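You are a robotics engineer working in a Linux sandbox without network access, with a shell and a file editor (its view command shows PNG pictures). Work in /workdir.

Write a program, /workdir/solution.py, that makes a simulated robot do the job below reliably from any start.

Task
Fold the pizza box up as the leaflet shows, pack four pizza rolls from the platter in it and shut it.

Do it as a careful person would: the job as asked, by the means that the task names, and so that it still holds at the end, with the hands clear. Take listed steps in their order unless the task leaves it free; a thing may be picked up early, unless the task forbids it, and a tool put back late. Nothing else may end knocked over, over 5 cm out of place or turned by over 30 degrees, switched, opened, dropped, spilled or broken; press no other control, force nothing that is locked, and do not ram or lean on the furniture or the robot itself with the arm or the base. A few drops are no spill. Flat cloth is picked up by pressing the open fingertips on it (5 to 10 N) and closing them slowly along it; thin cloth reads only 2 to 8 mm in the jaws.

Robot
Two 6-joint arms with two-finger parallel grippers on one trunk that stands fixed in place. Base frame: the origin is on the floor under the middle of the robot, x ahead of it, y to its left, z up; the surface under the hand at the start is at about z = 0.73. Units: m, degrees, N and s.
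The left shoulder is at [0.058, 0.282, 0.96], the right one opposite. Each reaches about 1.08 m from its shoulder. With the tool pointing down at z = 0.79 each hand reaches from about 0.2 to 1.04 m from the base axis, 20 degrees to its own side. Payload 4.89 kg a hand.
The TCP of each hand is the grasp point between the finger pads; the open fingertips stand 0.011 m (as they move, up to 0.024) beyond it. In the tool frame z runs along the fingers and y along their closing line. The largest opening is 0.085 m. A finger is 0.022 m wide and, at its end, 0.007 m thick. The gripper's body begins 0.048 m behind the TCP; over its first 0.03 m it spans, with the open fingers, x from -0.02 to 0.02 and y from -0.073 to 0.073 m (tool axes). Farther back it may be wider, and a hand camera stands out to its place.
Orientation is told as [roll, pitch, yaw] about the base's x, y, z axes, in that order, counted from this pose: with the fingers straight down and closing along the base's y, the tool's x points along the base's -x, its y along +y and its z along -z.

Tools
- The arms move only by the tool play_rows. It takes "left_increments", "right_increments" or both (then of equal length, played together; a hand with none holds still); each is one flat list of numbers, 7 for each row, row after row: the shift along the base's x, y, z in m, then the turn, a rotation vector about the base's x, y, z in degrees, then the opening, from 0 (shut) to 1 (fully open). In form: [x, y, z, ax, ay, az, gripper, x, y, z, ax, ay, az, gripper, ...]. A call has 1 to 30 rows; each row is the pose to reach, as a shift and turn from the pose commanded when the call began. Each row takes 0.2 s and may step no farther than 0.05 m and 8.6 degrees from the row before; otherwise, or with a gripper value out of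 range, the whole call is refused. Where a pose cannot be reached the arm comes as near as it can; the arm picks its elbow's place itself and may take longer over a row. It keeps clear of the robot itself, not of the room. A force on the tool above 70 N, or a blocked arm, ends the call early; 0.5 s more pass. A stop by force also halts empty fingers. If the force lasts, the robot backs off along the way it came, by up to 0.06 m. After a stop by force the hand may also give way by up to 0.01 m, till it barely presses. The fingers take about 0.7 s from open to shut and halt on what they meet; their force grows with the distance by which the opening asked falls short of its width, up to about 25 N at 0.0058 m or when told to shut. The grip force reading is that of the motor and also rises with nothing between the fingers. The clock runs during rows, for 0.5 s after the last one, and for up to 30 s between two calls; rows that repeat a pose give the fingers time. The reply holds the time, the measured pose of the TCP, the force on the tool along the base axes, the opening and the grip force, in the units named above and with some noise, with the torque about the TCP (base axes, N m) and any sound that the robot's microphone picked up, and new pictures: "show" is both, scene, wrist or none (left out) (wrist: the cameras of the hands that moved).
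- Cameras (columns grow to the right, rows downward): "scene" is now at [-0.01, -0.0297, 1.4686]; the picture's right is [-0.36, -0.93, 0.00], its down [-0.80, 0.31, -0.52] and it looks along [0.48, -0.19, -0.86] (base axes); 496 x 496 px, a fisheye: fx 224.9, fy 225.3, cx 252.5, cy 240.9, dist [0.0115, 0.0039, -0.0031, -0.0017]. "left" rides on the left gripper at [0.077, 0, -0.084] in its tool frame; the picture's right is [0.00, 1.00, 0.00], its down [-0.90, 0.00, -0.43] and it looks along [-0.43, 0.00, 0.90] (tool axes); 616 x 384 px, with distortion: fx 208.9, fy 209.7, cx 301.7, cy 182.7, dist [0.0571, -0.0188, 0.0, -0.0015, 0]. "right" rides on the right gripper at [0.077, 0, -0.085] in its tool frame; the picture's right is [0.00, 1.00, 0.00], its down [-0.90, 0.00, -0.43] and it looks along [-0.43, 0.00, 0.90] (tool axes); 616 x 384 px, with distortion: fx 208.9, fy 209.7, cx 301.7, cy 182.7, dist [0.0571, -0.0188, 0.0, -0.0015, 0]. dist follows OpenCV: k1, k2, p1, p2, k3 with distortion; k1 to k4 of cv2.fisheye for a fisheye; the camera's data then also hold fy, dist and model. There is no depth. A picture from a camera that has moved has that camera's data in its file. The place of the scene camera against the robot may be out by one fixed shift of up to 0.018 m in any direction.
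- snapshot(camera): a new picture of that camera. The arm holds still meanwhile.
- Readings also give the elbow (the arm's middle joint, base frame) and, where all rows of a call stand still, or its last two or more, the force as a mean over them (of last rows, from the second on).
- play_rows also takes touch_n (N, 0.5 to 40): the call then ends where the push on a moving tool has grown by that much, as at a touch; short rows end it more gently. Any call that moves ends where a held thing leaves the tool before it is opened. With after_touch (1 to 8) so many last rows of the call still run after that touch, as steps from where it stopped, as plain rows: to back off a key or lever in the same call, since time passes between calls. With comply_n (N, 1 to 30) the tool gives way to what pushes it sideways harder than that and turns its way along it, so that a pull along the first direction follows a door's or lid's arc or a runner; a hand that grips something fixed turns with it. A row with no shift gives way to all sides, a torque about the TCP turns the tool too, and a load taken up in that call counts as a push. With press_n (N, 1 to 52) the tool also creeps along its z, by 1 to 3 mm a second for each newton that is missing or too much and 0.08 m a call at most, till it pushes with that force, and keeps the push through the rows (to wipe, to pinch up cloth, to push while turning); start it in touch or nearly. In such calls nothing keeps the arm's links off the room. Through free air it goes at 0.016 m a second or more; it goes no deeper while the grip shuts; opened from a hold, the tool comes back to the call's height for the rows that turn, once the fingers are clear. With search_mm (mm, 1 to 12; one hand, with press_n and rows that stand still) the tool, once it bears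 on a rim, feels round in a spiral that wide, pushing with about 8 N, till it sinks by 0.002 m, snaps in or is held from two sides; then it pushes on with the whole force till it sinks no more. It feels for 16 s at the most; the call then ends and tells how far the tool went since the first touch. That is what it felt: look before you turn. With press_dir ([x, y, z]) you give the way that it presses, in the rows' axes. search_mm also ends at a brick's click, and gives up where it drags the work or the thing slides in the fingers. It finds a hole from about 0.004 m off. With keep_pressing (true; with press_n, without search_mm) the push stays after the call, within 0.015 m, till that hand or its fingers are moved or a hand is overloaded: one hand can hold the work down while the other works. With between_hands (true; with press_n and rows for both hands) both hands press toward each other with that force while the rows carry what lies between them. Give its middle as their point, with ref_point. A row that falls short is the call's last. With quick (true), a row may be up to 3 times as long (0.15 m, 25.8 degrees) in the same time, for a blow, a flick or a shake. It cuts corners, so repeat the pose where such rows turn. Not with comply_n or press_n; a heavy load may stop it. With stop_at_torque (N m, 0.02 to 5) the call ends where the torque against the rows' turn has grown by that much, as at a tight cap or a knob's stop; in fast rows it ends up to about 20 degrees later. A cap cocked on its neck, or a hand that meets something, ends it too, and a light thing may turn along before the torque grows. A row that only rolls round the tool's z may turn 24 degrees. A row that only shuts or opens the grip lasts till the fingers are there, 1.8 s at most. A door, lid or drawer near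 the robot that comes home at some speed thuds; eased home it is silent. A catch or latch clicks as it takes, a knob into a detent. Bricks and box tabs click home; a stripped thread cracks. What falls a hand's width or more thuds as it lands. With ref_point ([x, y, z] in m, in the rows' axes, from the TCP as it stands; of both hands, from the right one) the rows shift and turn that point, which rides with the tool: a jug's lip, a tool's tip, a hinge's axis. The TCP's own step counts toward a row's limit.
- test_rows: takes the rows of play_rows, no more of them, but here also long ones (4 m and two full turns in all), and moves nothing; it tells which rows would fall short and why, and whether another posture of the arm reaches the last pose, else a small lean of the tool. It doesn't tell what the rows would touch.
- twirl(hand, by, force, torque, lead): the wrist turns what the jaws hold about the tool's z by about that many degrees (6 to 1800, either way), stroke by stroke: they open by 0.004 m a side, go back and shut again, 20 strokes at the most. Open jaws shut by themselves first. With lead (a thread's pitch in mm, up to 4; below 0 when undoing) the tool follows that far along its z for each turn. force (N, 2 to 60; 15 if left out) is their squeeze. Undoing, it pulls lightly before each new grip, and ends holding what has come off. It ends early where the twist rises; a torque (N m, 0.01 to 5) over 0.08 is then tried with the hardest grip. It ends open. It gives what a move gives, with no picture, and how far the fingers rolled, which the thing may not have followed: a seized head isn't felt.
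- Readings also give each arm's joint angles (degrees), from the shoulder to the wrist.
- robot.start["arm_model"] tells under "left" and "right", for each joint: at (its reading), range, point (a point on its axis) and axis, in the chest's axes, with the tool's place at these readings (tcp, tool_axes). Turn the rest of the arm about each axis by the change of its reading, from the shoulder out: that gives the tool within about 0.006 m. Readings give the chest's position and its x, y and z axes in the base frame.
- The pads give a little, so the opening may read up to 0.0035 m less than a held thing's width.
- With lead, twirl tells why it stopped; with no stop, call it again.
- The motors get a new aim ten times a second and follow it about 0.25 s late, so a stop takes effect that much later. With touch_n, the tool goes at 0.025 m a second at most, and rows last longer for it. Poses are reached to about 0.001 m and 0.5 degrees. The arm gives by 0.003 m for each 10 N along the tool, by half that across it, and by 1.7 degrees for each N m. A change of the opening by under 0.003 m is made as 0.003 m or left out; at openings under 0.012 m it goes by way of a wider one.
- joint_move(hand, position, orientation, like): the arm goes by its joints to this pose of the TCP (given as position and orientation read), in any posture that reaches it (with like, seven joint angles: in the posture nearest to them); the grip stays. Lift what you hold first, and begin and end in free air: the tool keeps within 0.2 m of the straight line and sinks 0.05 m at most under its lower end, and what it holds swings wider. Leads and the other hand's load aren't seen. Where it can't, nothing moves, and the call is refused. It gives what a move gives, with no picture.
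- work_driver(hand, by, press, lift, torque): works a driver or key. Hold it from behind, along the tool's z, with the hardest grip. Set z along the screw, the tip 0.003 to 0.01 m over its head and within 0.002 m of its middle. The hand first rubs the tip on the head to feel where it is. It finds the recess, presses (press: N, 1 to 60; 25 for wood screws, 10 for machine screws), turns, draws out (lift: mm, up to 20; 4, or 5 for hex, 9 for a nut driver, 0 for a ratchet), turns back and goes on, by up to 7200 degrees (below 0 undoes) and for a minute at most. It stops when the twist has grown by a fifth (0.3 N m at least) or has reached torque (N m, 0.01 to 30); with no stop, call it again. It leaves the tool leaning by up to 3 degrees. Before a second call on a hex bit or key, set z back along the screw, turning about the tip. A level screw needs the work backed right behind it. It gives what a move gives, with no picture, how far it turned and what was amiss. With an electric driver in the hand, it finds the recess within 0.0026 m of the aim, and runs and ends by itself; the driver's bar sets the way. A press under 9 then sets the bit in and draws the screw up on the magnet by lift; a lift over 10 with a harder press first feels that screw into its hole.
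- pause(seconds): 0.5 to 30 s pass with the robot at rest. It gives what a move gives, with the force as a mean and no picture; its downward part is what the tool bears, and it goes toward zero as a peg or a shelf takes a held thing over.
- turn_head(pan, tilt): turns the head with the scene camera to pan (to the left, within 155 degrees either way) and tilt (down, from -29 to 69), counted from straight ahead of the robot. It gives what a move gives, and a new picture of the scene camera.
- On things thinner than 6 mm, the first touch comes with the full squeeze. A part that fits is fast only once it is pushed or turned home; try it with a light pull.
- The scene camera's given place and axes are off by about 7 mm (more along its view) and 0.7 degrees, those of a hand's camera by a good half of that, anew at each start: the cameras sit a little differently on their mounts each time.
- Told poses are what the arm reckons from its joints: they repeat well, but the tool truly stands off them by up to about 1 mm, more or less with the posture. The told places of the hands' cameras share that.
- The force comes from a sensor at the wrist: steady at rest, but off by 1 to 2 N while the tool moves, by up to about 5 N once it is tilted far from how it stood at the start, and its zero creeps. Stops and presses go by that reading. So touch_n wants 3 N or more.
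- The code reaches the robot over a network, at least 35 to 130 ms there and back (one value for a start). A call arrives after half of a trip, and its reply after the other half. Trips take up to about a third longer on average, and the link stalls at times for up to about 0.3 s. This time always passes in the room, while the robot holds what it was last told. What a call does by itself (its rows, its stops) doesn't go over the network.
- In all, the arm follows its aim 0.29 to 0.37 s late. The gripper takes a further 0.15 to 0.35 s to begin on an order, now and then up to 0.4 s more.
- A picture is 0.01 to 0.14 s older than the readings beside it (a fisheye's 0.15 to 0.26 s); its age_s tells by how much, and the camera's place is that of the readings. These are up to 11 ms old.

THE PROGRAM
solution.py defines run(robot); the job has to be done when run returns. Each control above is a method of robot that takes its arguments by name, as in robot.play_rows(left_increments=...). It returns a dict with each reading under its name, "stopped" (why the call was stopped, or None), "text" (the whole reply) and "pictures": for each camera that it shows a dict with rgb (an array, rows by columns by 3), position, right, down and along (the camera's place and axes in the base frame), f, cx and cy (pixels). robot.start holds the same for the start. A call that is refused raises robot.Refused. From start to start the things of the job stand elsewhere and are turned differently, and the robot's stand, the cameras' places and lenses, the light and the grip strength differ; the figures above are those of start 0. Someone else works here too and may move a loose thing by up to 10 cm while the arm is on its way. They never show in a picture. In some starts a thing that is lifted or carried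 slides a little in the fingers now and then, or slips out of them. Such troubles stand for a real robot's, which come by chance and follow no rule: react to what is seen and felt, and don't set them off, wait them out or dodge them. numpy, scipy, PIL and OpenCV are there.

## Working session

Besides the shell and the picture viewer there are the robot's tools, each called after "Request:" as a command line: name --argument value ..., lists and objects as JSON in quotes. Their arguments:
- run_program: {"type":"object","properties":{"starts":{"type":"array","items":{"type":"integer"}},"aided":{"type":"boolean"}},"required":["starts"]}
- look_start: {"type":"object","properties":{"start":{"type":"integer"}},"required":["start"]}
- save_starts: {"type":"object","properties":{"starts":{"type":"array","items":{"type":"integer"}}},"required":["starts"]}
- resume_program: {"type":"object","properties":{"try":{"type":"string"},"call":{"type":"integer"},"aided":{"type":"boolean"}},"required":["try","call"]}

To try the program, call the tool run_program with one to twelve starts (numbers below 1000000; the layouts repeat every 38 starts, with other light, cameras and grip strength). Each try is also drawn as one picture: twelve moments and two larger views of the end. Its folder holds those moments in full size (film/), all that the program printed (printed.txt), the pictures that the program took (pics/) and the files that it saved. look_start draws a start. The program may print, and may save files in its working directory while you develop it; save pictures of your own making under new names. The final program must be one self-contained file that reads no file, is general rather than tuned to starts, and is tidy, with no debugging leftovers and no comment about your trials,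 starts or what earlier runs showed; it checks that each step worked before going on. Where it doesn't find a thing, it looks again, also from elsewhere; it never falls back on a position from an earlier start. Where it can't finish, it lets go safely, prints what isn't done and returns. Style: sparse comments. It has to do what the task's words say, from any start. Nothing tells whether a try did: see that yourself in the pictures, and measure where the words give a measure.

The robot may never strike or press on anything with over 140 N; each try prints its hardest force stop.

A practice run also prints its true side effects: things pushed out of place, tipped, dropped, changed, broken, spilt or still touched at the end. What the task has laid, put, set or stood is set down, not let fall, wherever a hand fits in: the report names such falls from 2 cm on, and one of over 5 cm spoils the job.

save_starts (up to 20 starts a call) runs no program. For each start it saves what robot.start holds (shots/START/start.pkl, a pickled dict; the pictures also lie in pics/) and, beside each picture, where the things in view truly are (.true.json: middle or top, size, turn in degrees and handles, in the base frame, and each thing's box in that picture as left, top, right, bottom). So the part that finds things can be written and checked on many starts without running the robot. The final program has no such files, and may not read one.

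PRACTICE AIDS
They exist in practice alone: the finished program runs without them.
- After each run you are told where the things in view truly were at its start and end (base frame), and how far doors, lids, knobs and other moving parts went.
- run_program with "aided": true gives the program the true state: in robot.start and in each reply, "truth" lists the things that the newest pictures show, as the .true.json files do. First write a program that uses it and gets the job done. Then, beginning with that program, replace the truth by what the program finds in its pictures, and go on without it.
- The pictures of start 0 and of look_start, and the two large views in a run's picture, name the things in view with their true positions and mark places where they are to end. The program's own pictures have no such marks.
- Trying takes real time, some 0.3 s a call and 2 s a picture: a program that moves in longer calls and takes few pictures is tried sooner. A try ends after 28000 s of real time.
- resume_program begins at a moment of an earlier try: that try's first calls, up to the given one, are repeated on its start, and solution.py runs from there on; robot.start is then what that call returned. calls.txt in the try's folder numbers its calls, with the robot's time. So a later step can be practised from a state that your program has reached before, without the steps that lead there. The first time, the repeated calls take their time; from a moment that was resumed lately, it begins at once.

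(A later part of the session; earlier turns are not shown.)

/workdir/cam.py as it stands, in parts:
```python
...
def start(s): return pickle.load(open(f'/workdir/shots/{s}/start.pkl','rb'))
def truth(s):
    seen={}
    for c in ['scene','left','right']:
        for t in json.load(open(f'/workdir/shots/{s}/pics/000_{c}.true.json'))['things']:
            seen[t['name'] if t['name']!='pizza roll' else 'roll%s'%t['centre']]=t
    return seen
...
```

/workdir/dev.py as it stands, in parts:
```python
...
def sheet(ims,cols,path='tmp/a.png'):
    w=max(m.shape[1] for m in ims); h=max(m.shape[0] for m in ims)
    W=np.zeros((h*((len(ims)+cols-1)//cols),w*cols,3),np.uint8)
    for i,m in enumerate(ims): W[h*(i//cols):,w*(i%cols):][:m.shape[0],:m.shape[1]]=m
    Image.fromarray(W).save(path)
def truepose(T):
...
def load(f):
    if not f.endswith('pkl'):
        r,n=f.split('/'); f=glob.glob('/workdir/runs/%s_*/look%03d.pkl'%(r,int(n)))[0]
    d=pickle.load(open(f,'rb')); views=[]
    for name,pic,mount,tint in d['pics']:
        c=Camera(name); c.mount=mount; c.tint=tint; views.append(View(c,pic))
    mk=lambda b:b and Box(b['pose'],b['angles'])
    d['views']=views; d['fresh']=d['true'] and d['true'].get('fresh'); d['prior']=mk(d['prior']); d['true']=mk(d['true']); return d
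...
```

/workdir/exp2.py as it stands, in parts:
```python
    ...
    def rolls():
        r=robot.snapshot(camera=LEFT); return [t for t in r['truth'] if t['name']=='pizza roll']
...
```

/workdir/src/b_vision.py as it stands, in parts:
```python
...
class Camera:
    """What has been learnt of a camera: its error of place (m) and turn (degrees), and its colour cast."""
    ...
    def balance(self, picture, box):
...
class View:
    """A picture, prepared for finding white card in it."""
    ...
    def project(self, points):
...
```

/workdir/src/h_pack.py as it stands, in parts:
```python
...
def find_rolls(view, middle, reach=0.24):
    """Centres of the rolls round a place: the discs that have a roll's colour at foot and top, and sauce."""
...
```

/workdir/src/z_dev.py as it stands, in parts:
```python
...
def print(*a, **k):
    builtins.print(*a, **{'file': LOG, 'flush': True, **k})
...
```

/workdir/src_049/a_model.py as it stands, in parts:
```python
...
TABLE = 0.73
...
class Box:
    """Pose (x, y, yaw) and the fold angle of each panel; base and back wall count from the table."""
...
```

```bash
cd /workdir && cat src/h_pack.py src/z_dev.py; cat build.sh rep.sh mv.sh
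```

```text
# ---------------------------------------------------------------- packing

SPOTS = [(sx * 0.033, sy * 0.033 + 0.003) for sy in (1, -1) for sx in (-1, 1)]
AROUND_ROLL, ON_ROLL, OFF_ROLL = 0.072, 0.0478, 0.061
GRIP_HEIGHT = 0.008
MOST_TILT_IN_BOX = 20


def find_rolls(view, middle, reach=0.24):
    """Centres of the rolls round a place: the discs that have a roll's colour at foot and top, and sauce."""
    cell = 0.002
    steps = span(reach, cell)
    cells = (middle[:2] + grid(steps, steps)).reshape(len(steps), len(steps), 2)
    mask = np.ones(cells.shape[:2], np.float32)
    for height in (ROLL_FOOT + 0.004, ROLL_FOOT + ROLL_HEIGHT - 0.003):
        pixels = view.project(np.dstack([cells, np.full(mask.shape, TABLE + height)]))
        mask = np.minimum(mask, np.nan_to_num(view.sample(pixels, is_roll(view.rgb, view.level).astype(np.float32))))
    radius = np.hypot(*np.meshgrid(span(0.034, cell), span(0.034, cell)))
    disc, ring = radius < ROLL_RADIUS, (radius >= ROLL_RADIUS) & (radius < 0.034)
    scores = cv2.filter2D(mask, -1, disc / disc.sum() - ring / ring.sum(), borderType=cv2.BORDER_CONSTANT)
    scores, rolls = cv2.GaussianBlur(scores, (0, 0), 1), []
    while scores.max() > 0.45:
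        centre = cells[np.unravel_index(scores.argmax(), scores.shape)]
        distance = np.linalg.norm(cells - centre, axis=2)
        scores[distance < 1.6 * ROLL_RADIUS] = 0
        red, green, _ = view.sample(pixels[distance < 0.7 * ROLL_RADIUS][None], view.rgb)[0].T
        if np.mean(green < 0.62 * red) > 0.25:
            rolls.append(centre)
    return np.reshape(rolls, (-1, 2))


def reach_for(bench, centre, others=(), above=0.0, tilts=range(-24, 57, 2)):
    """The pose that takes a roll with the least tilt and with room for the fingers, and that tilt."""
    arm, aim = bench.hands.arms[LEFT], bench.hands.aim[LEFT]
    cameras, tilts = grid(np.arange(0, 360, 4), np.array(tilts)).T
    axes = tool(cameras) @ turn(Y, tilts)
    along, slant = axes[..., 2], np.abs(sin(tilts))[:, None]
    tips = np.array([*centre, TABLE + GRIP_HEIGHT]) + 0.004 * slant * Z - 0.005 * along * [1, 1, 0]
    positions = tips - along * (finger_length(ON_ROLL) + above)
    margin = np.minimum(arm.margin(positions, axes), arm.margin(positions - 0.08 * along, axes))
    fingers = tips[:, None, :2] + np.array([-0.04, 0.04])[:, None] * axes[:, None, :2, 1]
    room = np.abs((np.abs(in_box_frame(bench.box, fingers)) - (HALF_X, HALF_Y)).max(-1)).min(1)
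    for other in others:
        room = np.minimum(room, np.linalg.norm(fingers - other, axis=-1).min(1) - ROLL_RADIUS)
    room = np.minimum(room, bench.ground.at(bench.ground.leaflet, positions + axes @ [0.08, 0, -0.09]) - 0.03)
    wrist = arm.posture(positions, axes)[1]
    rolling = np.abs(wrist - arm.posture(aim.position, aim.axes)[1]) + 30 * np.maximum(0, np.abs(wrist) - 145)
    costs = (np.abs(tilts) + 0.03 * rolling + 3000 * np.maximum(0, 0.022 - room)
             + 600 * np.maximum(0, 0.012 - margin) + 1000 * (margin < 0))
    best = costs.argmin()
    if margin[best] < 0:
        raise Setback('a roll is out of reach')
    return Pose(positions[best], axes[best], AROUND_ROLL), abs(tilts[best])


def look_for_rolls(bench):
    """Look for rolls over the platter, then over the table round it and round the box."""
    ground, box = bench.ground, bench.box.pose[:2]
    platter = ground.corner + ground.CELL * np.array(divmod(ground.platter.argmin(), ground.SIZE))[::-1]
    for middle, distance in ((platter, 0.15), (platter, 0.28), ((platter + box) / 2, 0.28), (box, 0.3)):
        with contextlib.suppress(Setback):
            bench.hands.travel({LEFT: reach_for(bench, middle, above=distance)[0].opened(OPEN)}, HOVER)
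        rolls = find_rolls(bench.view(LEFT), middle, 0.1 + distance)
        if len(unpacked(bench, rolls)):
            return rolls
    raise Setback('no more rolls are found')


def free_spots(bench):
    """Look into the box; returns the empty spots and the rolls in sight."""
    for _ in range(3):
        bench.hands.travel({LEFT: bench.lookout(LEFT, 0.02, 0.14).opened(OPEN)}, HOVER)
        views = [bench.view(hand) for hand in HANDS]
        if bench.look(views, np.inf) < 0.02:
            break
    view, rolls = views[0], find_rolls(views[0], bench.box.pose)
    tops = np.c_[SPOTS, np.full(4, CARD + ROLL_HEIGHT)][:, None] + grid(span(0.012, 0.004), span(0.012, 0.004), [0])
    red, _, blue = np.moveaxis(view.sample(view.project(place(bench.box.pose, tops)), view.rgb), -1, 0)
    filled = np.mean(blue < 0.6 * red, 1) > 0.6
    askew = (np.linalg.norm(in_box_frame(bench.box, unpacked(bench, rolls))[:, None] - SPOTS, axis=2) < 0.035).any(0)
    return [spot for spot, done in zip(SPOTS, filled & ~askew) if not done], rolls


def unpacked(bench, rolls):
    """Those of the rolls that are not on a spot: first any that lie askew in the box, then the nearest."""
    local = in_box_frame(bench.box, rolls)
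    loose = np.linalg.norm(local[:, None] - SPOTS, axis=2).min(1) >= 0.014
    order = np.linalg.norm(rolls - bench.hands.arms[LEFT].base[:2], axis=1) - (np.abs(local).max(1) < HALF_X)
    return rolls[loose][order[loose].argsort()]


def take_roll(bench, rolls):
    """Take the next roll, where it is seen from close by; returns where it lay and the tilt of the tool."""
    hands, centre = bench.hands, unpacked(bench, rolls)[0]
    for _ in range(4):
        others = [roll for roll in rolls if np.linalg.norm(roll - centre) > ROLL_RADIUS]
        pose, tilt = reach_for(bench, centre, others)
        hover = pose.shifted(-0.08 * pose.axes[:, 2])
        hands.travel({LEFT: hover}, 0.085)
        rolls = find_rolls(bench.view(LEFT), centre)
        loose = unpacked(bench, rolls)
        if not len(loose):
            return None
        seen = loose[np.linalg.norm(loose - centre, axis=1).argmin()]
        shift, centre = np.r_[seen - centre, 0], seen
        if np.linalg.norm(shift) < 0.006 and hands.arms[LEFT].margin(pose.position + shift, pose.axes) > -0.002:
            break
    else:
        return None
    pose = pose.shifted(shift)
    hands.move({LEFT: [hover.shifted(shift), pose.shifted(-0.027 * pose.axes[:, 2])]}, 0.02)
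    if hands.move({LEFT: [pose]}, SLOW, touch_n=4) and grip_roll(hands):
        return centre, tilt
    hands.grip(LEFT, AROUND_ROLL)
    hands.back_off(LEFT, 0.08)
    return None


def grip_roll(hands):
    """Close lightly on a roll; tells whether the fingers come to rest with something between them."""
    hands.move({LEFT: [hands.aim[LEFT].opened(ON_ROLL)]})
    felt = []
    for _ in range(10):
        hands.wait(0.5)
        felt.append((hands.measured(LEFT).gap, hands.reading[LEFT + '_finger_force']))
        gaps, forces = np.transpose(felt[-3:])
        if len(gaps) == 3 and np.ptp(gaps) < 0.001 and forces.max() < 6:
            return forces.mean() > 0.4
    return False


def put_roll(bench, goal, tilt):
    """Carry the roll low, though over the other rolls and the walls of the box, and set it down."""
    hands = bench.hands
    start, goal = hands.aim[LEFT], goal.opened(ON_ROLL)

    def raised(pose):
        distance = np.abs(in_box_frame(bench.box, pose.tip()[:2])).max()
        height = np.interp(distance, [0.15, 0.19], [0.072, 0.045]) + ROLL_RADIUS * sin(min(tilt, MOST_TILT_IN_BOX))
        return hands.within_reach(LEFT, pose.shifted(Z * (TABLE + height - pose.tip()[2])))

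    lifted = start.shifted(-0.02 * start.axes[:, 2])
    rows = hands.rows({LEFT: [lifted, hands.halfway(LEFT, lifted, goal), goal]}, 0.03)
    hands.move({LEFT: [lifted, raised(lifted)] + [raised(row[LEFT]) for row in rows[1:]]}, 0.035, rest=1)
    hands.move({LEFT: [goal.shifted(0.025 * Z)]}, 0.02)
    hands.move({LEFT: [goal]}, SLOW, touch_n=3)
    hands.grip(LEFT, OFF_ROLL)
    hands.back_off(LEFT, 0.075)


def pack_rolls(bench):
    near = None
    for _ in range(12):
        spots, rolls = free_spots(bench)
        if not spots:
            return
        if not (np.abs(in_box_frame(bench.box, unpacked(bench, rolls))) < HALF_X).all(1).any():
            rolls = look_for_rolls(bench)
        taken = take_roll(bench, rolls)
        if not taken:
            continue
        centre, tilt = taken
        if tilt > MOST_TILT_IN_BOX and near is not None and np.linalg.norm(near - centre) > 2 * ROLL_RADIUS:
            # too slanted to be set down between the walls: bring it nearer on the platter first
            put_roll(bench, bench.hands.aim[LEFT].shifted(np.r_[near - centre, 0]), 0)
            continue
        near = centre if near is None else near
        x, y = spots[0]
        height = GRIP_HEIGHT + CARD - ROLL_FOOT + 0.8 * ROLL_RADIUS * sin(tilt)
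        put_roll(bench, fingertip(bench.box, (x, y, height), tool(-90 + 45 * np.sign(x * y)), ON_ROLL), tilt)
    raise Setback('the rolls are not all in the box')


# ---------------------------------------------------------------- DEV HARNESS
import pickle, time, os, traceback
import builtins
LOG = open('log.txt', 'w')
def print(*a, **k):
    builtins.print(*a, **{'file': LOG, 'flush': True, **k})
np.set_printoptions(precision=4, suppress=True, linewidth=200)
TN = {'back wall': 'back', 'left back ear': ('ear', -1, 1), 'right back ear': ('ear', 1, 1), 'left front ear': ('ear', -1, -1),
      'right front ear': ('ear', 1, -1), 'lid': 'lid', 'left lid wing': ('wing', -1), 'right lid wing': ('wing', 1),
      'left side': ('side', -1), 'right side': ('side', 1), 'lid flap': 'flap', 'inner wall': 'inner', 'wall top': 'top', 'front wall': 'front'}
SHORT = dict(zip([*TN.values(), 'base'], 'BW LBE RBE LFE RFE LID LW RW LS RS FL IW WT FW TILT'.split()))


class Spy:
    def __init__(s, robot, calls):
        s.r, s.start, s.Refused, s.calls, s.T, s.pics, s.rolls, s.t = robot, robot.start, robot.Refused, calls, {}, [], [], 0
        s.log = open('moves.txt', 'w'); s.bench = None; s.path = []; s.seen = {}; s.note(robot.start)

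    def note(s, r):
        s.t = r.get('t', s.t)
        if r.get('pictures'):
            s.pics += list(r['pictures'].items())
            for x in r.get('truth') or []:
                if x['name'] == 'pizza roll':
                    s.rolls = [q for q in s.rolls if np.hypot(*np.subtract(q['centre'][:2], x['centre'][:2])) > .03] + [x]
                else:
                    s.T[x['name']] = dict(x, t=s.t)

    def __getattr__(s, name):
        def call(**k):
            peek = name == 'play_rows' and peeking()
            if peek: k['show'] = 'wrist'
            r = getattr(s.r, name)(**k); s.calls += 1; s.note(r)
            if name == 'play_rows' and s.bench and s.bench.box:
                s.path.append((s.calls, s.bench.box.pose.copy(), {h: (s.bench.hands.aim[h].position, s.bench.hands.aim[h].axes) for h in HANDS}, k))
            if name != 'snapshot' and s.bench and s.bench.box:
                B = turn(Z, s.bench.box.pose[2]); o = place(s.bench.box.pose, [0, 0, 0]); f = lambda v: '(' + ' '.join('%.1f' % x for x in v) + ')'
                who = [fr.name for fr in traceback.extract_stack() if fr.name not in ('call', 'move', 'perform', 'run', '<module>', '_run_code', '_run_module_code', 'run_path', '_run_module_as_main')][-2:]
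                a = '#%d t%.0f %s' % (s.calls, r['t'], '.'.join(who))
                for h in HANDS:
                    R = Rotation.from_euler('xyz', r[h + '_orientation'], degrees=True).as_matrix() @ tool(180)
                    tip = Pose(r[h + '_position'], R, min(OPEN, r[h + '_finger_gap'])).tip()
                    a += ' %s%s F%s g%.1f' % (h[0].upper(), f(B.T @ (tip - o) * 1000), f(B.T @ r[h + '_wrist_force']), r[h + '_finger_gap'] * 1000) + (' f%.1f' % r[h + '_finger_force'] if h == LEFT else '')
                ex = [l[:110] for l in r['text'].split('\n') if 'heard' in l or 'short by' in l]
                if r.get('stopped'): ex.append(r['stopped'][:90])
                if peek and s.truebox():
                    tb = s.truebox(); e = B.T @ [*(tb.pose - s.bench.box.pose)[:2], 0] * 1000
                    a += ' box(%.0f %.0f %.0f)' % (e[0], e[1], wrap(tb.pose[2] - s.bench.box.pose[2])) + ''.join(' %s=%.0f' % (SHORT[n], tb.angles[n]) for n in SHORT if abs(tb.angles[n] - s.seen.get(n, 0)) > 1)
                    s.seen.update({n: v for n, v in tb.angles.items() if abs(v - s.seen.get(n, 0)) > 1})
                print(a, *ex, file=s.log, flush=True)
                ex = [x for x in ex if 'held thing' not in x]
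                if ex: print('   #%d' % s.calls, '.'.join(who), *ex)
            return r
        return call

    def truebox(s):
        if 'pizza box' not in s.T: return None
        T = s.T; b = T['pizza box']; yaw = b['yaw']
        K = {'back wall': (0, .0915), 'front wall': (0, -.0915), 'left side': (-.0865, 0), 'right side': (.0865, 0), 'lid': (0, .1425), 'lid flap': (0, .3155)}
        A = [(0, 0)]; Bq = [b['centre'][:2]]
        for k, v in K.items():
            x = T.get('pizza box ' + k)
            if x and abs(x['pivot'][2] - .7315) < .002 and abs(x['t'] - b['t']) < 1.5: A.append(v); Bq.append(x['pivot'][:2])
        A = np.array(A, float); Bq = np.array(Bq)
        if len(A) > 2:
            a = (A - A.mean(0)) @ [1, 1j]; c = (Bq - Bq.mean(0)) @ [1, 1j]
            yaw += np.clip(wrap(np.degrees(np.angle((c * a.conj()).sum())) - yaw), -.5, .5)
        o = (Bq - A @ turn(Z, yaw)[:2, :2].T).mean(0)
        box = Box((*o, yaw)).changed({v: T['pizza box ' + k]['now'] for k, v in TN.items() if 'pizza box ' + k in T})
        box.fresh = [v for k, v in TN.items() if 'pizza box ' + k in T and abs(T['pizza box ' + k]['t'] - s.t) < .9]
        if b.get('tilt'): box.angles['base'] = b['tilt']; box.angles['back'] -= b['tilt']
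        return box


def peeking():
    names = [fr.name for fr in traceback.extract_stack()]
    return any(n in PEEK for n in names) and not any(n in names for n in ('travel', 'hold', 'let_go'))


_move = Hands.move
def move(s, *a, **k):
    global ROWS_PER_CALL
    ROWS_PER_CALL = PEEK_ROWS if peeking() else 30
    return _move(s, *a, **k)
Hands.move = move


_track = track
def track(views, box, names=(), tolerance=1.5, ground=None):
    k = dict(tolerance=tolerance); names = list(names)
    spy = SPY[0]; t0 = time.time(); got = _track(views, box, names, ground=ground, **k); true = spy.truebox()
    who = [fr.name for fr in traceback.extract_stack() if fr.name not in ('track', 'look', 'perform', 'run', '<module>')][-1]
    pickle.dump(dict(pics=[(v.name, v.picture, spy.bench.cameras[v.name].mount.copy(), spy.bench.cameras[v.name].tint) for v in views], prior=vars(box),
                     names=names, true=true and vars(true), who=who, k=k), open('look%03d.pkl' % spy.calls, 'wb'))
    a = '  #%d t%.0f %s' % (spy.calls, spy.t, who); bad = got is None
    if got: a += ' %d/%d' % agreement(views, got, **k)
    else: a += ' LOST'
    if got and true:
        e = turn(Z, true.pose[2]).T @ [*(got.pose - true.pose)[:2], 0] * 1000
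        a += ' err %.1f %.1f %.1f' % (e[0], e[1], wrap(got.pose[2] - true.pose[2])); bad = np.abs(e).max() > 4
        bad |= any(abs(got.angles[n] - true.angles[n]) > 10 for n in names if n in true.fresh)
    if got and not true: a += ' %s' % got.pose + ''.join(' %s=%.0f' % (SHORT[n], got.angles[n]) for n in names)
    if true:
        ref = got or box
        a += ''.join(' %s=%.0f/%.0f' % (SHORT[n], ref.angles[n], true.angles[n]) for n in SHORT if (n in names or abs(ref.angles[n] - true.angles[n]) > 4) and n in true.fresh + ['base'])
    print(a + (' BAD' if bad else ''), '%.1fs' % (time.time() - t0))
    if bad and true and CHEAT and spy.bench.tolerance < 3:
        true.pose[2] = box.pose[2] + wrap(true.pose[2] - box.pose[2])
        true = Box(true.pose, box.changed({n: true.angles[n] for n in true.fresh + ['base'] if abs(true.angles[n] - box.angles[n]) > 2}).angles)
        return true
    return got


_find_rolls = find_rolls
def find_rolls(view, middle, *a):
    spy = SPY[0]; got = _find_rolls(view, middle, *a); true = np.array([x['centre'][:2] for x in spy.rolls] or [[9, 9]])
    who = [fr.name for fr in traceback.extract_stack()][-2]
    c = spy.bench.cameras[view.name]
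    pickle.dump(dict(pics=[(view.name, view.picture, c.mount.copy(), c.tint)], prior=vars(spy.bench.box), middle=middle, true=None, rolls=true, who=who), open('roll%03d.pkl' % spy.calls, 'wb'))
    print('  #%d t%.0f %s' % (spy.calls, spy.t, who), *['(%.0f %.0f)e%.0f' % (*in_box_frame(spy.bench.box, g) * 1000, min(99, np.linalg.norm(true - g, axis=1).min() * 1000)) for g in got])
    return got


SPY = [None]
def run(robot):
    state = pickle.load(open(RESUME, 'rb')) if RESUME else None
    spy = SPY[0] = Spy(robot, state['calls'] if state else 0)
    if state:
        bench = Bench.__new__(Bench); bench.robot = spy; bench.unsure = set(); bench.tolerance = 2.0; bench.attempt = 0
        robot.start['arm_model'] = state.get('model') or pickle.load(open('/workdir/shots/25/start.pkl', 'rb'))['arm_model']; bench.hands = Hands(spy)
        mk = lambda C, d: (lambda o: (o.__dict__.update(d), o)[1])(C.__new__(C))
        bench.__dict__.update(state['plain']); bench.tolerance = 2.0
        bench.hands.arms = {h: mk(Arm, d) for h, d in state['arms'].items()}; bench.cameras = {h: mk(Camera, d) for h, d in state['cameras'].items()}
        bench.box = mk(Box, state['box']); bench.ground = mk(Ground, state['ground']); bench.hands.aim = {h: mk(Pose, d) for h, d in state['aim'].items()}
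        spy.T = state['T']
    else:
        bench = Bench(spy)
    spy.bench = bench
    global ATTEMPTS
    if ONCE: ATTEMPTS = 1
    for index, step in enumerate(STEPS):
        if state and index < state['index']: continue
        if index:
            pickle.dump(dict(index=index, calls=spy.calls, model=robot.start['arm_model'], arms={h: vars(a) for h, a in bench.hands.arms.items()}, cameras={h: vars(a) for h, a in bench.cameras.items()},
                             box=vars(bench.box), ground=vars(bench.ground), aim={h: vars(a) for h, a in bench.hands.aim.items()}, T=spy.T,
                             plain={k: v for k, v in vars(bench).items() if k not in ('robot', 'hands', 'arms', 'cameras', 'box', 'ground')}), open('state%02d.pkl' % index, 'wb'))
        pickle.dump(spy.path, open('path.pkl', 'wb'))
        if index >= UNTIL: return
        print('[%d] #%d t%.0f %s' % (index, spy.calls, spy.t, step[0]), bench.box.pose.round(3) if bench.box else '')
        if not perform(bench, *step):
            print('Not done:', step[0]); builtins.print('Not done:', step[0]); return
    pickle.dump(spy.path, open('path.pkl', 'wb')); print('ALL DONE #%d t%.0f' % (spy.calls, spy.t)); builtins.print('ALL DONE')
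#!/bin/bash
# [PEEK=fn,fn ROWS=5 ONCE=1] build.sh final | build.sh dev [until] [cheat] [runNo stage]
cd /workdir
cat src/[a-y]_*.py > solution.py
if [ "$1" = dev ]; then
  R=None; if [ -n "$4" ]; then R="'$(ls -d /workdir/runs/$4_* | grep "start${S}" | head -1)/state$(printf %02d $5).pkl'"; python3 -c "
import pickle;print('resume',$R,'call',pickle.load(open($R,'rb'))['calls'])"; fi
  printf "\nUNTIL, CHEAT, RESUME, PEEK, PEEK_ROWS, ONCE = ${2:-99}, ${3:-0}, $R, '$PEEK'.split(','), ${ROWS:-30}, ${ONCE:-0}\n" >> solution.py
  cat src/z_dev.py >> solution.py
fi
python3 -m py_compile solution.py && wc -l solution.py
#!/bin/bash
# rep.sh RUN: troubles per start (repeats merged)
for d in /workdir/runs/$1_*; do echo "== $(basename $d) $(grep '^\[' $d/log.txt | tail -1 | cut -c1-70)"; grep -E 'BAD|^[a-zA-Z]|^   #' $d/log.txt | grep -vE 'survey|slide_blank [0-9]|slide_to_workplace [0-9]|put_roll stopped.*changed by|click' | sed -E 's/stopped in row ([0-9]+).*as much as was asked.*/touch \1/; s/out of reach, approached as far as the arm can: row [0-9]+//' | cut -c1-${2:-150} | awk '{k=$0; gsub(/#[0-9]+/,"",k); if(c[k]++<2) print}'; done
#!/bin/bash
# mv.sh [L|R|B] [from] [to] [run]: moves of the last run
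d=$(ls -d /workdir/runs/${4} /workdir/runs/${4}* 2>/dev/null | head -1); [ -z "$4" ] && d=$(ls -d /workdir/runs/* | tail -1)
awk -v a=${2:-0} -v b=${3:-9999} '{n=substr($1,2)+0} n>=a&&n<=b' $d/moves.txt | sed -E 's/ stopped in row ([0-9]+).*held thing.*/ HT\1/; s/^(#[0-9]+ t[0-9]+) [a-z_]+\./\1 /' | { if [ "$1" = L ]; then sed -E 's/ R\([^)]*\) F\([^)]*\) g[0-9.]+//'; elif [ "$1" = R ]; then sed -E 's/ L\([^)]*\) F\([^)]*\) g[0-9.]+( f[-0-9.]+)?//'; else cat; fi; }
```

```bash
cd /workdir && grep -n "pack the rolls" -A22 runs/053_start42/log.txt | cut -c1-170 | head -50; cat t2.py; cat dev.py
```

```text
42:[14] #217 t451 pack the rolls [  0.645  -0.087 149.086]
43-  #220 t453 free_spots 228/238 err -1.3 -1.1 -0.4 BW=55/41 LID=0/18 FL=105/97 0.2s
44-  #220 t453 free_spots
45-  #222 t458 look_for_rolls (-269 -374)e1 (-176 -288)e2 (-180 -372)e3 (-270 -291)e1
46-  #224 t460 take_roll (-269 -374)e1 (-271 -289)e2 (-176 -288)e2 (-180 -372)e3
47-  #238 t483 free_spots 228/238 err -1.2 -0.9 -0.3 BW=55/41 LID=0/18 FL=105/97 0.1s
48-  #238 t483 free_spots (-30 35)e3
49-  #240 t487 look_for_rolls (-270 -374)e1 (-180 -372)e3 (-271 -289)e2
50-  #242 t489 take_roll (-270 -374)e1 (-179 -374)e1
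51-  #256 t511 free_spots 224/234 err -1.5 -0.8 -0.3 BW=55/41 LID=0/17 FL=106/97 0.1s
52-  #256 t511 free_spots (32 36)e2 (-30 35)e3
53-  #258 t516 look_for_rolls (-269 -374)e1 (-271 -289)e2
54-  #260 t521 take_roll (-270 -291)e1 (-269 -374)e1
55-  #275 t548 free_spots 226/237 err -1.2 -1.0 -0.3 BW=55/41 LID=0/17 FL=106/97 0.2s
56-  #275 t548 free_spots (32 36)e2 (-30 35)e3
57-  #277 t552 look_for_rolls (-269 -374)e1 (-178 -289)e2
58-  #279 t554 take_roll (-178 -289)e2
59-  #293 t575 free_spots 219/232 err -1.2 -0.7 -0.3 BW=55/41 LID=0/17 FL=106/97 0.2s
60-  #293 t575 free_spots (-35 -30)e3 (32 36)e1 (-30 35)e3
61-  #295 t579 look_for_rolls (-270 -374)e1
62-  #297 t585 take_roll (-270 -374)e1
63-   #299 pack_rolls.take_roll stopped in row 5 (left hand): the force on the tool changed by as much as was asked; the c
64-  #305 t601 free_spots 218/231 err -1.3 -0.9 -0.3 BW=55/41 LID=0/17 FL=106/97 0.2s
--
99:pack the rolls: the rolls are not all in the box
100-  #390 t786 look_again 250/283 err 0.1 -0.8 0.0 BW=55/41 LID=0/17 FL=105/97 0.2s
101-  #393 t789 free_spots 191/220 err -1.3 -0.6 -0.3 BW=55/41 LID=0/17 FL=106/97 0.2s
102-  #393 t789 free_spots (-35 -30)e3 (-30 35)e3 (31 37)e2
103-  #395 t793 look_for_rolls (-272 -374)e1
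104-  #397 t799 take_roll (-271 -375)e2
105-   #399 pack_rolls.take_roll stopped in row 5 (left hand): the force on the tool changed by as much as was asked; the c
106-  #405 t815 free_spots 195/221 err -1.3 -1.0 -0.3 BW=55/41 LID=0/17 FL=106/97 0.2s
107-  #405 t815 free_spots (32 36)e2 (-35 -30)e3 (-30 35)e3
108-  #407 t819 look_for_rolls (-272 -373)e1
109-  #409 t825 take_roll (-272 -373)e1
110-   #411 pack_rolls.take_roll stopped in row 5 (left hand): the force on the tool changed by as much as was asked; the c
111-  #417 t841 free_spots 191/219 err -1.4 -0.7 -0.3 BW=55/41 LID=0/17 FL=106/97 0.1s
112-  #417 t841 free_spots (-35 -30)e3 (32 36)e1 (-30 35)e3
113-  #419 t845 look_for_rolls (-272 -374)e1
114-  #421 t851 take_roll (-272 -374)e1
115-   #423 pack_rolls.take_roll stopped in row 5 (left hand): the force on the tool changed by as much as was asked; the c
116-  #429 t867 free_spots 191/220 err -1.3 -0.8 -0.3 BW=55/41 LID=0/17 FL=106/97 0.2s
117-  #429 t867 free_spots (32 36)e2 (-35 -30)e3 (-30 35)e3
118-  #431 t872 look_for_rolls (-272 -374)e1
119-  #433 t877 take_roll (-272 -374)e1
120-   #435 pack_rolls.take_roll stopped in row 5 (left hand): the force on the tool changed by as much as was asked; the c
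121-  #441 t894 free_spots 194/221 err -1.3 -0.7 -0.3 BW=55/41 LID=0/17 FL=106/97 0.2s
--
161:pack the rolls: the rolls are not all in the box
162-  #540 t1108 look_again 249/283 err -0.0 -0.7 -0.0 BW=55/41 LID=0/17 FL=104/97 0.2s
from dev import *
import sys
fs=[f for p in sys.argv[1:] for f in sorted(glob.glob('runs/%s*/roll*.pkl'%p))]
miss=false=n=0; errs=[]
for f in fs:
    d=load(f); v=d['views'][0]; got=find_rolls(v,d['middle']); T=d['rolls']
    e=[np.linalg.norm(T-g,axis=1).min() for g in got]; errs+=[x for x in e if x<.012]; n+=len(got)
    if any(x>.006 for x in e): print(f[5:],d['who'],np.round(e,3))
    # darkened copies
    for k in (.45,.3):
        lv=v.level; rgb=v.rgb.copy(); v.rgb=rgb*k+np.random.randn(*rgb.shape).astype(np.float32)*1.5; g2=find_rolls(v,d['middle']); v.rgb=rgb
        miss+=max(0,len(got)-len(g2)); false+=max(0,len(g2)-len(got))
print(len(fs),'views',n,'rolls, err %.1f mm'%(np.mean(errs)*1e3),'dark: missed',miss,'extra',false)
# dev helpers: loads the src parts as one module
import glob, numpy as np, cv2, json, pickle
from PIL import Image
src=''.join(open(f).read() for f in sorted(glob.glob('/workdir/src/[a-y]_*.py')))
exec(compile(src,'src','exec'))
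np.set_printoptions(precision=4,suppress=True,linewidth=200)
import cam
def overlay(view,box,scale=2,reach=3):
    im=cv2.resize(view.picture['rgb'],None,fx=scale,fy=scale,interpolation=cv2.INTER_CUBIC)
    o=Outline(view,box); m=o.match(reach)
    for p,d,s in zip(o.pixels,m,o.seen):
        c=(0,200,0) if abs(d)<1.2 else (255,0,0) if s else (80,80,255)
        cv2.circle(im,tuple(int(x) for x in ((p+.5)*scale-.5)*16),int(16*1.3),c,-1,cv2.LINE_AA,4)
    return im if view.name=='scene' else im[::-1,::-1]
def sheet(ims,cols,path='tmp/a.png'):
    w=max(m.shape[1] for m in ims); h=max(m.shape[0] for m in ims)
    W=np.zeros((h*((len(ims)+cols-1)//cols),w*cols,3),np.uint8)
    for i,m in enumerate(ims): W[h*(i//cols):,w*(i%cols):][:m.shape[0],:m.shape[1]]=m
    Image.fromarray(W).save(path)
def truepose(T):
    b=T['pizza box']; yaw=b['yaw']
    K={'back wall':(0,.0915),'front wall':(0,-.0915),'left side':(-.0865,0),'right side':(.0865,0),'lid':(0,.1425),'lid flap':(0,.3155)}
    A=[(0,0)];Bq=[b['centre'][:2]]
    for k,v in K.items():
        if 'pizza box '+k in T and abs(T['pizza box '+k]['pivot'][2]-.7315)<.002: A.append(v); Bq.append(T['pizza box '+k]['pivot'][:2])
    A=np.array(A,float);Bq=np.array(Bq)
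    if len(A)>2:
        a=(A-A.mean(0))@[1,1j]; c=(Bq-Bq.mean(0))@[1,1j]; y2=np.degrees(np.angle((c*a.conj()).sum()))
        yaw+=np.clip(wrap(y2-yaw),-.5,.5)
    o=(Bq-A@turn(Z,yaw)[:2,:2].T).mean(0)
    return np.array([o[0],o[1],yaw])
SHORT=dict(zip(['back',('ear',-1,1),('ear',1,1),('ear',-1,-1),('ear',1,-1),'lid',('wing',-1),('wing',1),('side',-1),('side',1),'flap','inner','top','front','base'],'BW LBE RBE LFE RFE LID LW RW LS RS FL IW WT FW TILT'.split()))
LONG={v:k for k,v in SHORT.items()}
def load(f):
    if not f.endswith('pkl'):
        r,n=f.split('/'); f=glob.glob('/workdir/runs/%s_*/look%03d.pkl'%(r,int(n)))[0]
    d=pickle.load(open(f,'rb')); views=[]
    for name,pic,mount,tint in d['pics']:
        c=Camera(name); c.mount=mount; c.tint=tint; views.append(View(c,pic))
    mk=lambda b:b and Box(b['pose'],b['angles'])
    d['views']=views; d['fresh']=d['true'] and d['true'].get('fresh'); d['prior']=mk(d['prior']); d['true']=mk(d['true']); return d
def ang(b,ref=None,thr=3): return ' '.join('%s=%.0f'%(SHORT[n],b.angles[n])+('/%.0f'%ref.angles[n] if ref else '') for n in SHORT if abs(b.angles[n]-(ref.angles[n] if ref else 0))>thr)
def wire(view,box,scale=3,crop=None,names=None):
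    im=cv2.resize(view.picture['rgb'],None,fx=scale,fy=scale,interpolation=cv2.INTER_CUBIC); fr=box.frames(); o=view.camera()[0]
    for n in names or PANELS:
        R,s=fr[n]; c=PANELS[n].corners
        for dz,col in ((0,(255,0,0)),(CARD,(0,160,255))):
            pts=np.concatenate([np.linspace(a,b,12) for a,b in zip(c,np.roll(c,-1,0))])+[0,0,dz]
            p=view.project(pts@R.T+s)
            cv2.polylines(im,[np.int32(((p+.5)*scale-.5)*16)],True,col,1,cv2.LINE_AA,4)
    im=im if view.name=='scene' else im[::-1,::-1]
    return im if crop is None else im[crop[1]*scale:crop[3]*scale,crop[0]*scale:crop[2]*scale]
def ground_of(f):
    import os
    g=Ground.__new__(Ground); g.__dict__.update(pickle.load(open(sorted(glob.glob(os.path.dirname(f)+'/state*.pkl'))[0],'rb'))['ground']); return g
```

```bash
cd /workdir && grep -E "take_roll|grip_roll" runs/053_start42/moves.txt | sed -E 's/ R\([^)]*\) F\([^)]*\) g[0-9.]+//' | cut -c1-200 | head -40
```

```text
#223 t460 take_roll.travel L(-161.3 -282.8 94.0) F(0.4 -0.1 0.2) g72.4 f0.1
#225 t462 pack_rolls.take_roll L(-170.0 -286.2 41.2) F(0.6 0.4 0.8) g72.4 f0.1
#226 t463 pack_rolls.take_roll L(-174.1 -287.8 14.8) F(0.4 -0.1 1.1) g72.4 f0.1
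#227 t465 take_roll.grip_roll L(-175.3 -287.9 11.0) F(1.2 0.4 4.1) g47.6 f3.8
#228 t466 grip_roll.wait L(-175.4 -287.9 10.6) F(0.8 0.2 3.7) g47.6 f2.5
#229 t467 grip_roll.wait L(-175.5 -287.9 10.6) F(0.6 0.1 3.8) g47.6 f2.5
#230 t468 grip_roll.wait L(-175.5 -287.9 10.6) F(0.5 0.2 3.5) g47.6 f2.7
#241 t489 take_roll.travel L(-159.0 -369.6 92.7) F(0.9 0.4 0.6) g72.4 f0.0
#243 t490 pack_rolls.take_roll L(-169.7 -372.3 40.8) F(0.7 0.0 1.0) g72.4 f0.0
#244 t492 pack_rolls.take_roll L(-175.9 -373.8 14.1) F(0.9 0.1 0.0) g72.4 f0.0
#245 t494 take_roll.grip_roll L(-177.6 -373.1 8.9) F(0.8 -0.2 0.4) g49.1 f1.2 stopped in row 1 (left hand): the held thing left the tool; the commanded pose is now the 
#246 t495 grip_roll.wait L(-177.6 -373.1 8.9) F(0.9 -0.1 0.9) g49.1 f1.3
#247 t496 grip_roll.wait L(-177.6 -373.1 8.9) F(0.7 -0.3 0.7) g49.1 f1.6
#248 t498 grip_roll.wait L(-177.6 -373.1 8.9) F(0.8 -0.3 0.7) g49.1 f1.8
#259 t521 take_roll.travel L(-216.0 -310.7 77.0) F(2.9 -0.4 -1.3) g72.4 f0.0
#261 t523 pack_rolls.take_roll L(-247.6 -299.9 35.7) F(2.5 -0.5 -1.7) g72.4 f0.0
#262 t524 pack_rolls.take_roll L(-263.7 -294.0 14.9) F(2.8 -0.1 -2.2) g72.4 f0.0
#263 t527 take_roll.grip_roll L(-267.8 -293.0 11.7) F(4.1 -1.2 1.3) g48.5 f2.9
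#264 t528 grip_roll.wait L(-267.8 -293.0 11.7) F(4.3 -1.3 1.2) g48.5 f3.0
#265 t529 grip_roll.wait L(-267.8 -293.0 11.7) F(4.0 -1.4 1.3) g48.5 f3.2
#266 t530 grip_roll.wait L(-267.8 -293.0 11.7) F(3.9 -1.1 1.0) g48.5 f3.0
#278 t554 take_roll.travel L(-162.4 -289.8 92.7) F(0.4 -0.2 0.7) g72.1 f0.1
#280 t556 pack_rolls.take_roll L(-171.9 -289.6 41.1) F(0.1 -0.6 0.2) g72.1 f0.1
#281 t557 pack_rolls.take_roll L(-176.5 -289.3 15.0) F(0.4 0.0 0.8) g72.1 f0.0
#282 t559 take_roll.grip_roll L(-177.4 -289.2 9.5) F(0.4 0.5 1.6) g48.8 f2.1
#283 t560 grip_roll.wait L(-177.5 -289.2 9.5) F(0.2 0.2 1.7) g48.8 f2.2
#284 t561 grip_roll.wait L(-177.5 -289.2 9.5) F(0.4 0.3 1.8) g48.8 f2.2
#285 t562 grip_roll.wait L(-177.5 -289.2 9.5) F(0.1 0.3 1.9) g48.8 f2.6
#296 t585 take_roll.travel L(-210.2 -387.9 75.3) F(2.6 -0.5 -1.5) g72.4 f0.0
#298 t586 pack_rolls.take_roll L(-244.6 -379.7 34.7) F(3.1 -0.6 -2.2) g72.4 f0.1
#299 t588 pack_rolls.take_roll L(-261.0 -376.7 18.3) F(0.8 0.2 -0.2) g72.4 f0.2 stopped in row 5 (left hand): the force on the tool changed by as much as was asked; the c
#300 t590 take_roll.grip L(-260.8 -376.7 18.3) F(1.0 0.5 -0.2) g72.4 f0.3
#301 t592 take_roll.back_off L(-207.6 -388.7 76.5) F(2.1 -0.5 -2.3) g72.4 f0.1
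#308 t611 take_roll.travel L(-210.8 -388.1 74.7) F(2.6 -0.6 -1.7) g72.4 f0.1
#310 t612 pack_rolls.take_roll L(-244.5 -379.9 35.1) F(2.7 -0.5 -1.9) g72.4 f0.1
#311 t615 pack_rolls.take_roll L(-260.4 -376.3 18.2) F(2.2 -0.7 -0.6) g72.4 f0.6 stopped in row 5 (left hand): the force on the tool changed by as much as was asked; the c
#312 t616 take_roll.grip L(-260.2 -376.3 18.2) F(2.1 -0.2 -0.6) g72.4 f0.3
#313 t618 take_roll.back_off L(-207.3 -388.1 76.3) F(2.4 -0.5 -2.6) g72.4 f0.1
#320 t637 take_roll.travel L(-209.7 -388.1 74.4) F(2.0 -0.6 -1.5) g72.4 f0.0
#322 t638 pack_rolls.take_roll L(-244.1 -380.3 35.0) F(3.2 -0.1 -1.7) g72.4 f0.1
```

```bash
cd /workdir && python3 - <<'E'
from dev import *
ims=[]
for f in ['runs/053_start42/roll297.pkl','runs/053_start42/roll222.pkl','runs/053_start65/roll222.pkl','runs/053_start65/roll240.pkl']:
    d=load(f); v=d['views'][0]; im=v.picture['rgb'].copy()
    for T in d['rolls']:
        p=v.project(np.array([*T,TABLE+.026])); cv2.circle(im,tuple(int(x) for x in p),2,(0,255,0),-1)
    ims.append(cv2.resize(im[::-1,::-1],None,fx=1.3,fy=1.3))
    print(f,v.level,d['pics'][0][3],len(find_rolls(v,d['middle'])))
sheet(ims,2)
E
grep -n "pack the rolls" -A14 runs/053_start65/log.txt | cut -c1-150 | head -20
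```

```text
runs/053_start42/roll297.pkl 178.56123 [1.0579 1.0013 0.9407] 1
runs/053_start42/roll222.pkl 175.0881 [1.0579 1.0013 0.9407] 4
runs/053_start65/roll222.pkl 242.81198 [0.9997 1.0003 1.0002] 1
runs/053_start65/roll240.pkl 254.1409 [0.9997 1.0003 1.0002] 0
42:[14] #217 t448 pack the rolls [  0.644  -0.115 149.388]
43-  #220 t451 free_spots 178/197 err 0.3 -1.0 -0.0 BW=47/40 LID=12/21 0.2s
44-  #220 t451 free_spots
45-  #222 t455 look_for_rolls (-108 -341)e2
46-  #224 t457 take_roll (-110 -342)e1
47-  #238 t480 free_spots 179/199 err 0.2 -1.4 0.0 BW=46/40 LID=13/21 0.2s
48-  #238 t480 free_spots (-35 35)e0
49-  #240 t484 look_for_rolls
50-  #242 t487 look_for_rolls
51-  #244 t489 look_for_rolls (-35 37)e2 (-196 -320)e3
52-  #246 t492 take_roll
53-  #249 t496 free_spots 180/197 err 0.3 -1.0 0.0 BW=46/40 LID=13/21 0.1s
54-  #249 t496 free_spots (-35 35)e0
55-  #251 t500 look_for_rolls (-198 -322)e1 (-130 -423)e1
56-  #253 t502 take_roll
--
63:pack the rolls: no more rolls are found
64-  #267 t522 look_again 243/273 err 0.2 -0.2 0.1 0.2s
65-  #270 t525 free_spots 185/202 err 0.1 -0.8 0.1 0.1s
66-  #270 t525 free_spots (-35 35)e0
```

View /workdir/tmp/a.png

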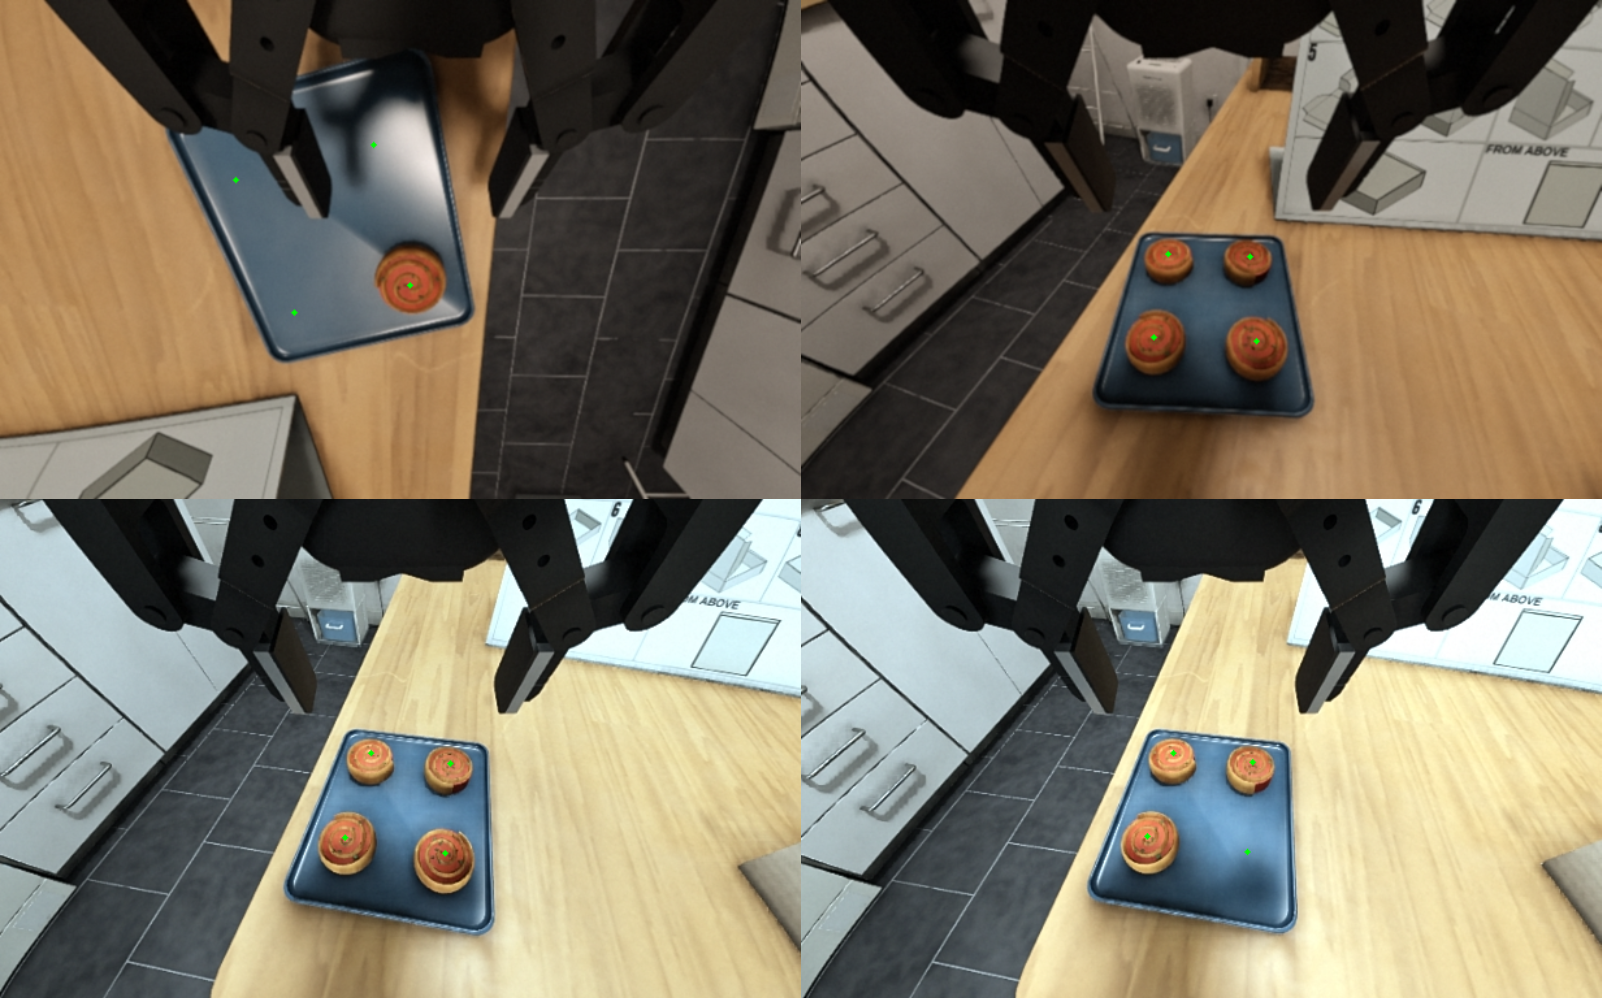

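```bash
cd /workdir && cat rolltest.py | head -40; ls runs | tail -40 | tr '\n' ' '; for d in runs/05* runs/049* runs/044*; do echo -n "$(basename $d):$(ls $d/roll*.pkl 2>/dev/null | wc -l) "; done; df -h /workdir | tail -1
```

```text
from dev import *
ims=[]
for s in range(38):
    st=cam.start(s); T=cam.truth(s); rolls=np.array([x['centre'][:2] for k,x in T.items() if k.startswith('roll')]); box=Box(truepose(T))
    c=Camera('left'); c.balance(st['pictures']['left'],box); v=View(c,st['pictures']['left'])
    got=find_rolls(v,rolls.mean(0)); e=[np.linalg.norm(rolls-g,axis=1).min()*1000 for g in got]
    print(s,np.int32(e),end=' | ')
    p=np.int32(v.project(np.r_[rolls.mean(0),.745])); p=np.clip(p,70,[616-70,384-70]); sl=(slice(p[1]-70,p[1]+70),slice(p[0]-70,p[0]+70))
    ims+=[v.picture['rgb'][sl],np.uint8(is_roll(v.rgb,v.level)[sl][...,None]*[255,255,255])]
sheet(ims,12)
040_start25 041_start25 042_start0 043_start0 044_start0 045_start13 045_start2 045_start22 045_start31 046_start22 047_start13 047_start18 047_start2 047_start22 047_start31 047_start5 048_start2 048_start22 048_start31 048_start5 049_start11 049_start18 049_start2 049_start22 049_start31 049_start5 050_start22 050_start5 051_start2 051_start22 052_start22 052_start5 053_start42 053_start45 053_start51 053_start61 053_start62 053_start65 053_start69 053_start72 050_start22:0 050_start5:0 051_start2:0 051_start22:0 052_start22:0 052_start5:0 053_start42:144 053_start45:0 053_start51:16 053_start61:16 053_start62:21 053_start65:92 053_start69:40 053_start72:16 049_start11:13 049_start18:29 049_start2:13 049_start22:25 049_start31:23 049_start5:20 044_start0:13 /dev/vda        252G  4.7G   77G   6% /
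```

Request:
save_starts --starts '[100,101,102,103,104,105,106,107,108,109,110,111,112,113,114,115,116,117,118,119]'

```text
shots/100: start.pkl, pics/000_scene.true.json, pics/000_right.true.json, pics/000_left.true.json
shots/101: start.pkl, pics/000_scene.true.json, pics/000_right.true.json, pics/000_left.true.json
shots/102: start.pkl, pics/000_scene.true.json, pics/000_right.true.json, pics/000_left.true.json
shots/103: start.pkl, pics/000_scene.true.json, pics/000_right.true.json, pics/000_left.true.json
shots/104: start.pkl, pics/000_scene.true.json, pics/000_right.true.json, pics/000_left.true.json
shots/105: start.pkl, pics/000_scene.true.json, pics/000_right.true.json, pics/000_left.true.json
shots/106: start.pkl, pics/000_scene.true.json, pics/000_right.true.json, pics/000_left.true.json
shots/107: start.pkl, pics/000_scene.true.json, pics/000_right.true.json, pics/000_left.true.json
shots/108: start.pkl, pics/000_scene.true.json, pics/000_right.true.json, pics/000_left.true.json
shots/109: start.pkl, pics/000_scene.true.json, pics/000_right.true.json, pics/000_left.true.json
shots/110: start.pkl, pics/000_scene.true.json, pics/000_right.true.json, pics/000_left.true.json
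shots/111: start.pkl, pics/000_scene.true.json, pics/000_right.true.json, pics/000_left.true.json
shots/112: start.pkl, pics/000_scene.true.json, pics/000_right.true.json, pics/000_left.true.json
shots/113: start.pkl, pics/000_scene.true.json, pics/000_right.true.json, pics/000_left.true.json
shots/114: start.pkl, pics/000_scene.true.json, pics/000_right.true.json, pics/000_left.true.json
shots/115: start.pkl, pics/000_scene.true.json, pics/000_right.true.json, pics/000_left.true.json
shots/116: start.pkl, pics/000_scene.true.json, pics/000_right.true.json, pics/000_left.true.json
shots/117: start.pkl, pics/000_scene.true.json, pics/000_right.true.json, pics/000_left.true.json
shots/118: start.pkl, pics/000_scene.true.json, pics/000_right.true.json, pics/000_left.true.json
shots/119: start.pkl, pics/000_scene.true.json, pics/000_right.true.json, pics/000_left.true.json
```

Request:
save_starts --starts '[120,121,122,123,124,125,126,127,128,129,130,131,132,133,134,135,136,137,138,139]'

```text
shots/120: start.pkl, pics/000_scene.true.json, pics/000_right.true.json, pics/000_left.true.json
shots/121: start.pkl, pics/000_scene.true.json, pics/000_right.true.json, pics/000_left.true.json
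shots/122: start.pkl, pics/000_scene.true.json, pics/000_right.true.json, pics/000_left.true.json
shots/123: start.pkl, pics/000_scene.true.json, pics/000_right.true.json, pics/000_left.true.json
shots/124: start.pkl, pics/000_scene.true.json, pics/000_right.true.json, pics/000_left.true.json
shots/125: start.pkl, pics/000_scene.true.json, pics/000_right.true.json, pics/000_left.true.json
shots/126: start.pkl, pics/000_scene.true.json, pics/000_right.true.json, pics/000_left.true.json
shots/127: start.pkl, pics/000_scene.true.json, pics/000_right.true.json, pics/000_left.true.json
shots/128: start.pkl, pics/000_scene.true.json, pics/000_right.true.json, pics/000_left.true.json
shots/129: start.pkl, pics/000_scene.true.json, pics/000_right.true.json, pics/000_left.true.json
shots/130: start.pkl, pics/000_scene.true.json, pics/000_right.true.json, pics/000_left.true.json
shots/131: start.pkl, pics/000_scene.true.json, pics/000_right.true.json, pics/000_left.true.json
shots/132: start.pkl, pics/000_scene.true.json, pics/000_right.true.json, pics/000_left.true.json
shots/133: start.pkl, pics/000_scene.true.json, pics/000_right.true.json, pics/000_left.true.json
shots/134: start.pkl, pics/000_scene.true.json, pics/000_right.true.json, pics/000_left.true.json
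shots/135: start.pkl, pics/000_scene.true.json, pics/000_right.true.json, pics/000_left.true.json
shots/136: start.pkl, pics/000_scene.true.json, pics/000_right.true.json, pics/000_left.true.json
shots/137: start.pkl, pics/000_scene.true.json, pics/000_right.true.json, pics/000_left.true.json
shots/138: start.pkl, pics/000_scene.true.json, pics/000_right.true.json, pics/000_left.true.json
shots/139: start.pkl, pics/000_scene.true.json, pics/000_right.true.json, pics/000_left.true.json
```

```bash
cd /workdir && cat > t7.py <<'E'
from dev import *
import os
ims=[]
for s in sorted(int(x) for x in os.listdir('shots')):
    st=cam.start(s); T=cam.truth(s); rolls=np.array([x['centre'][:2] for k,x in T.items() if k.startswith('roll')]); box=Box(truepose(T))
    c=Camera('left'); c.balance(st['pictures']['left'],box); v=View(c,st['pictures']['left'])
    p=np.int32(v.project(np.r_[rolls.mean(0),.745])); p=np.clip(p,70,[616-70,384-70]); sl=(slice(p[1]-70,p[1]+70),slice(p[0]-70,p[0]+70))
    im=np.uint8(np.clip(v.rgb[sl],0,255)).copy(); cv2.putText(im,str(s),(2,14),0,.5,(255,0,255),1); ims.append(im)
sheet(ims,12)
E
python3 t7.py
```

```text
(no output)
```

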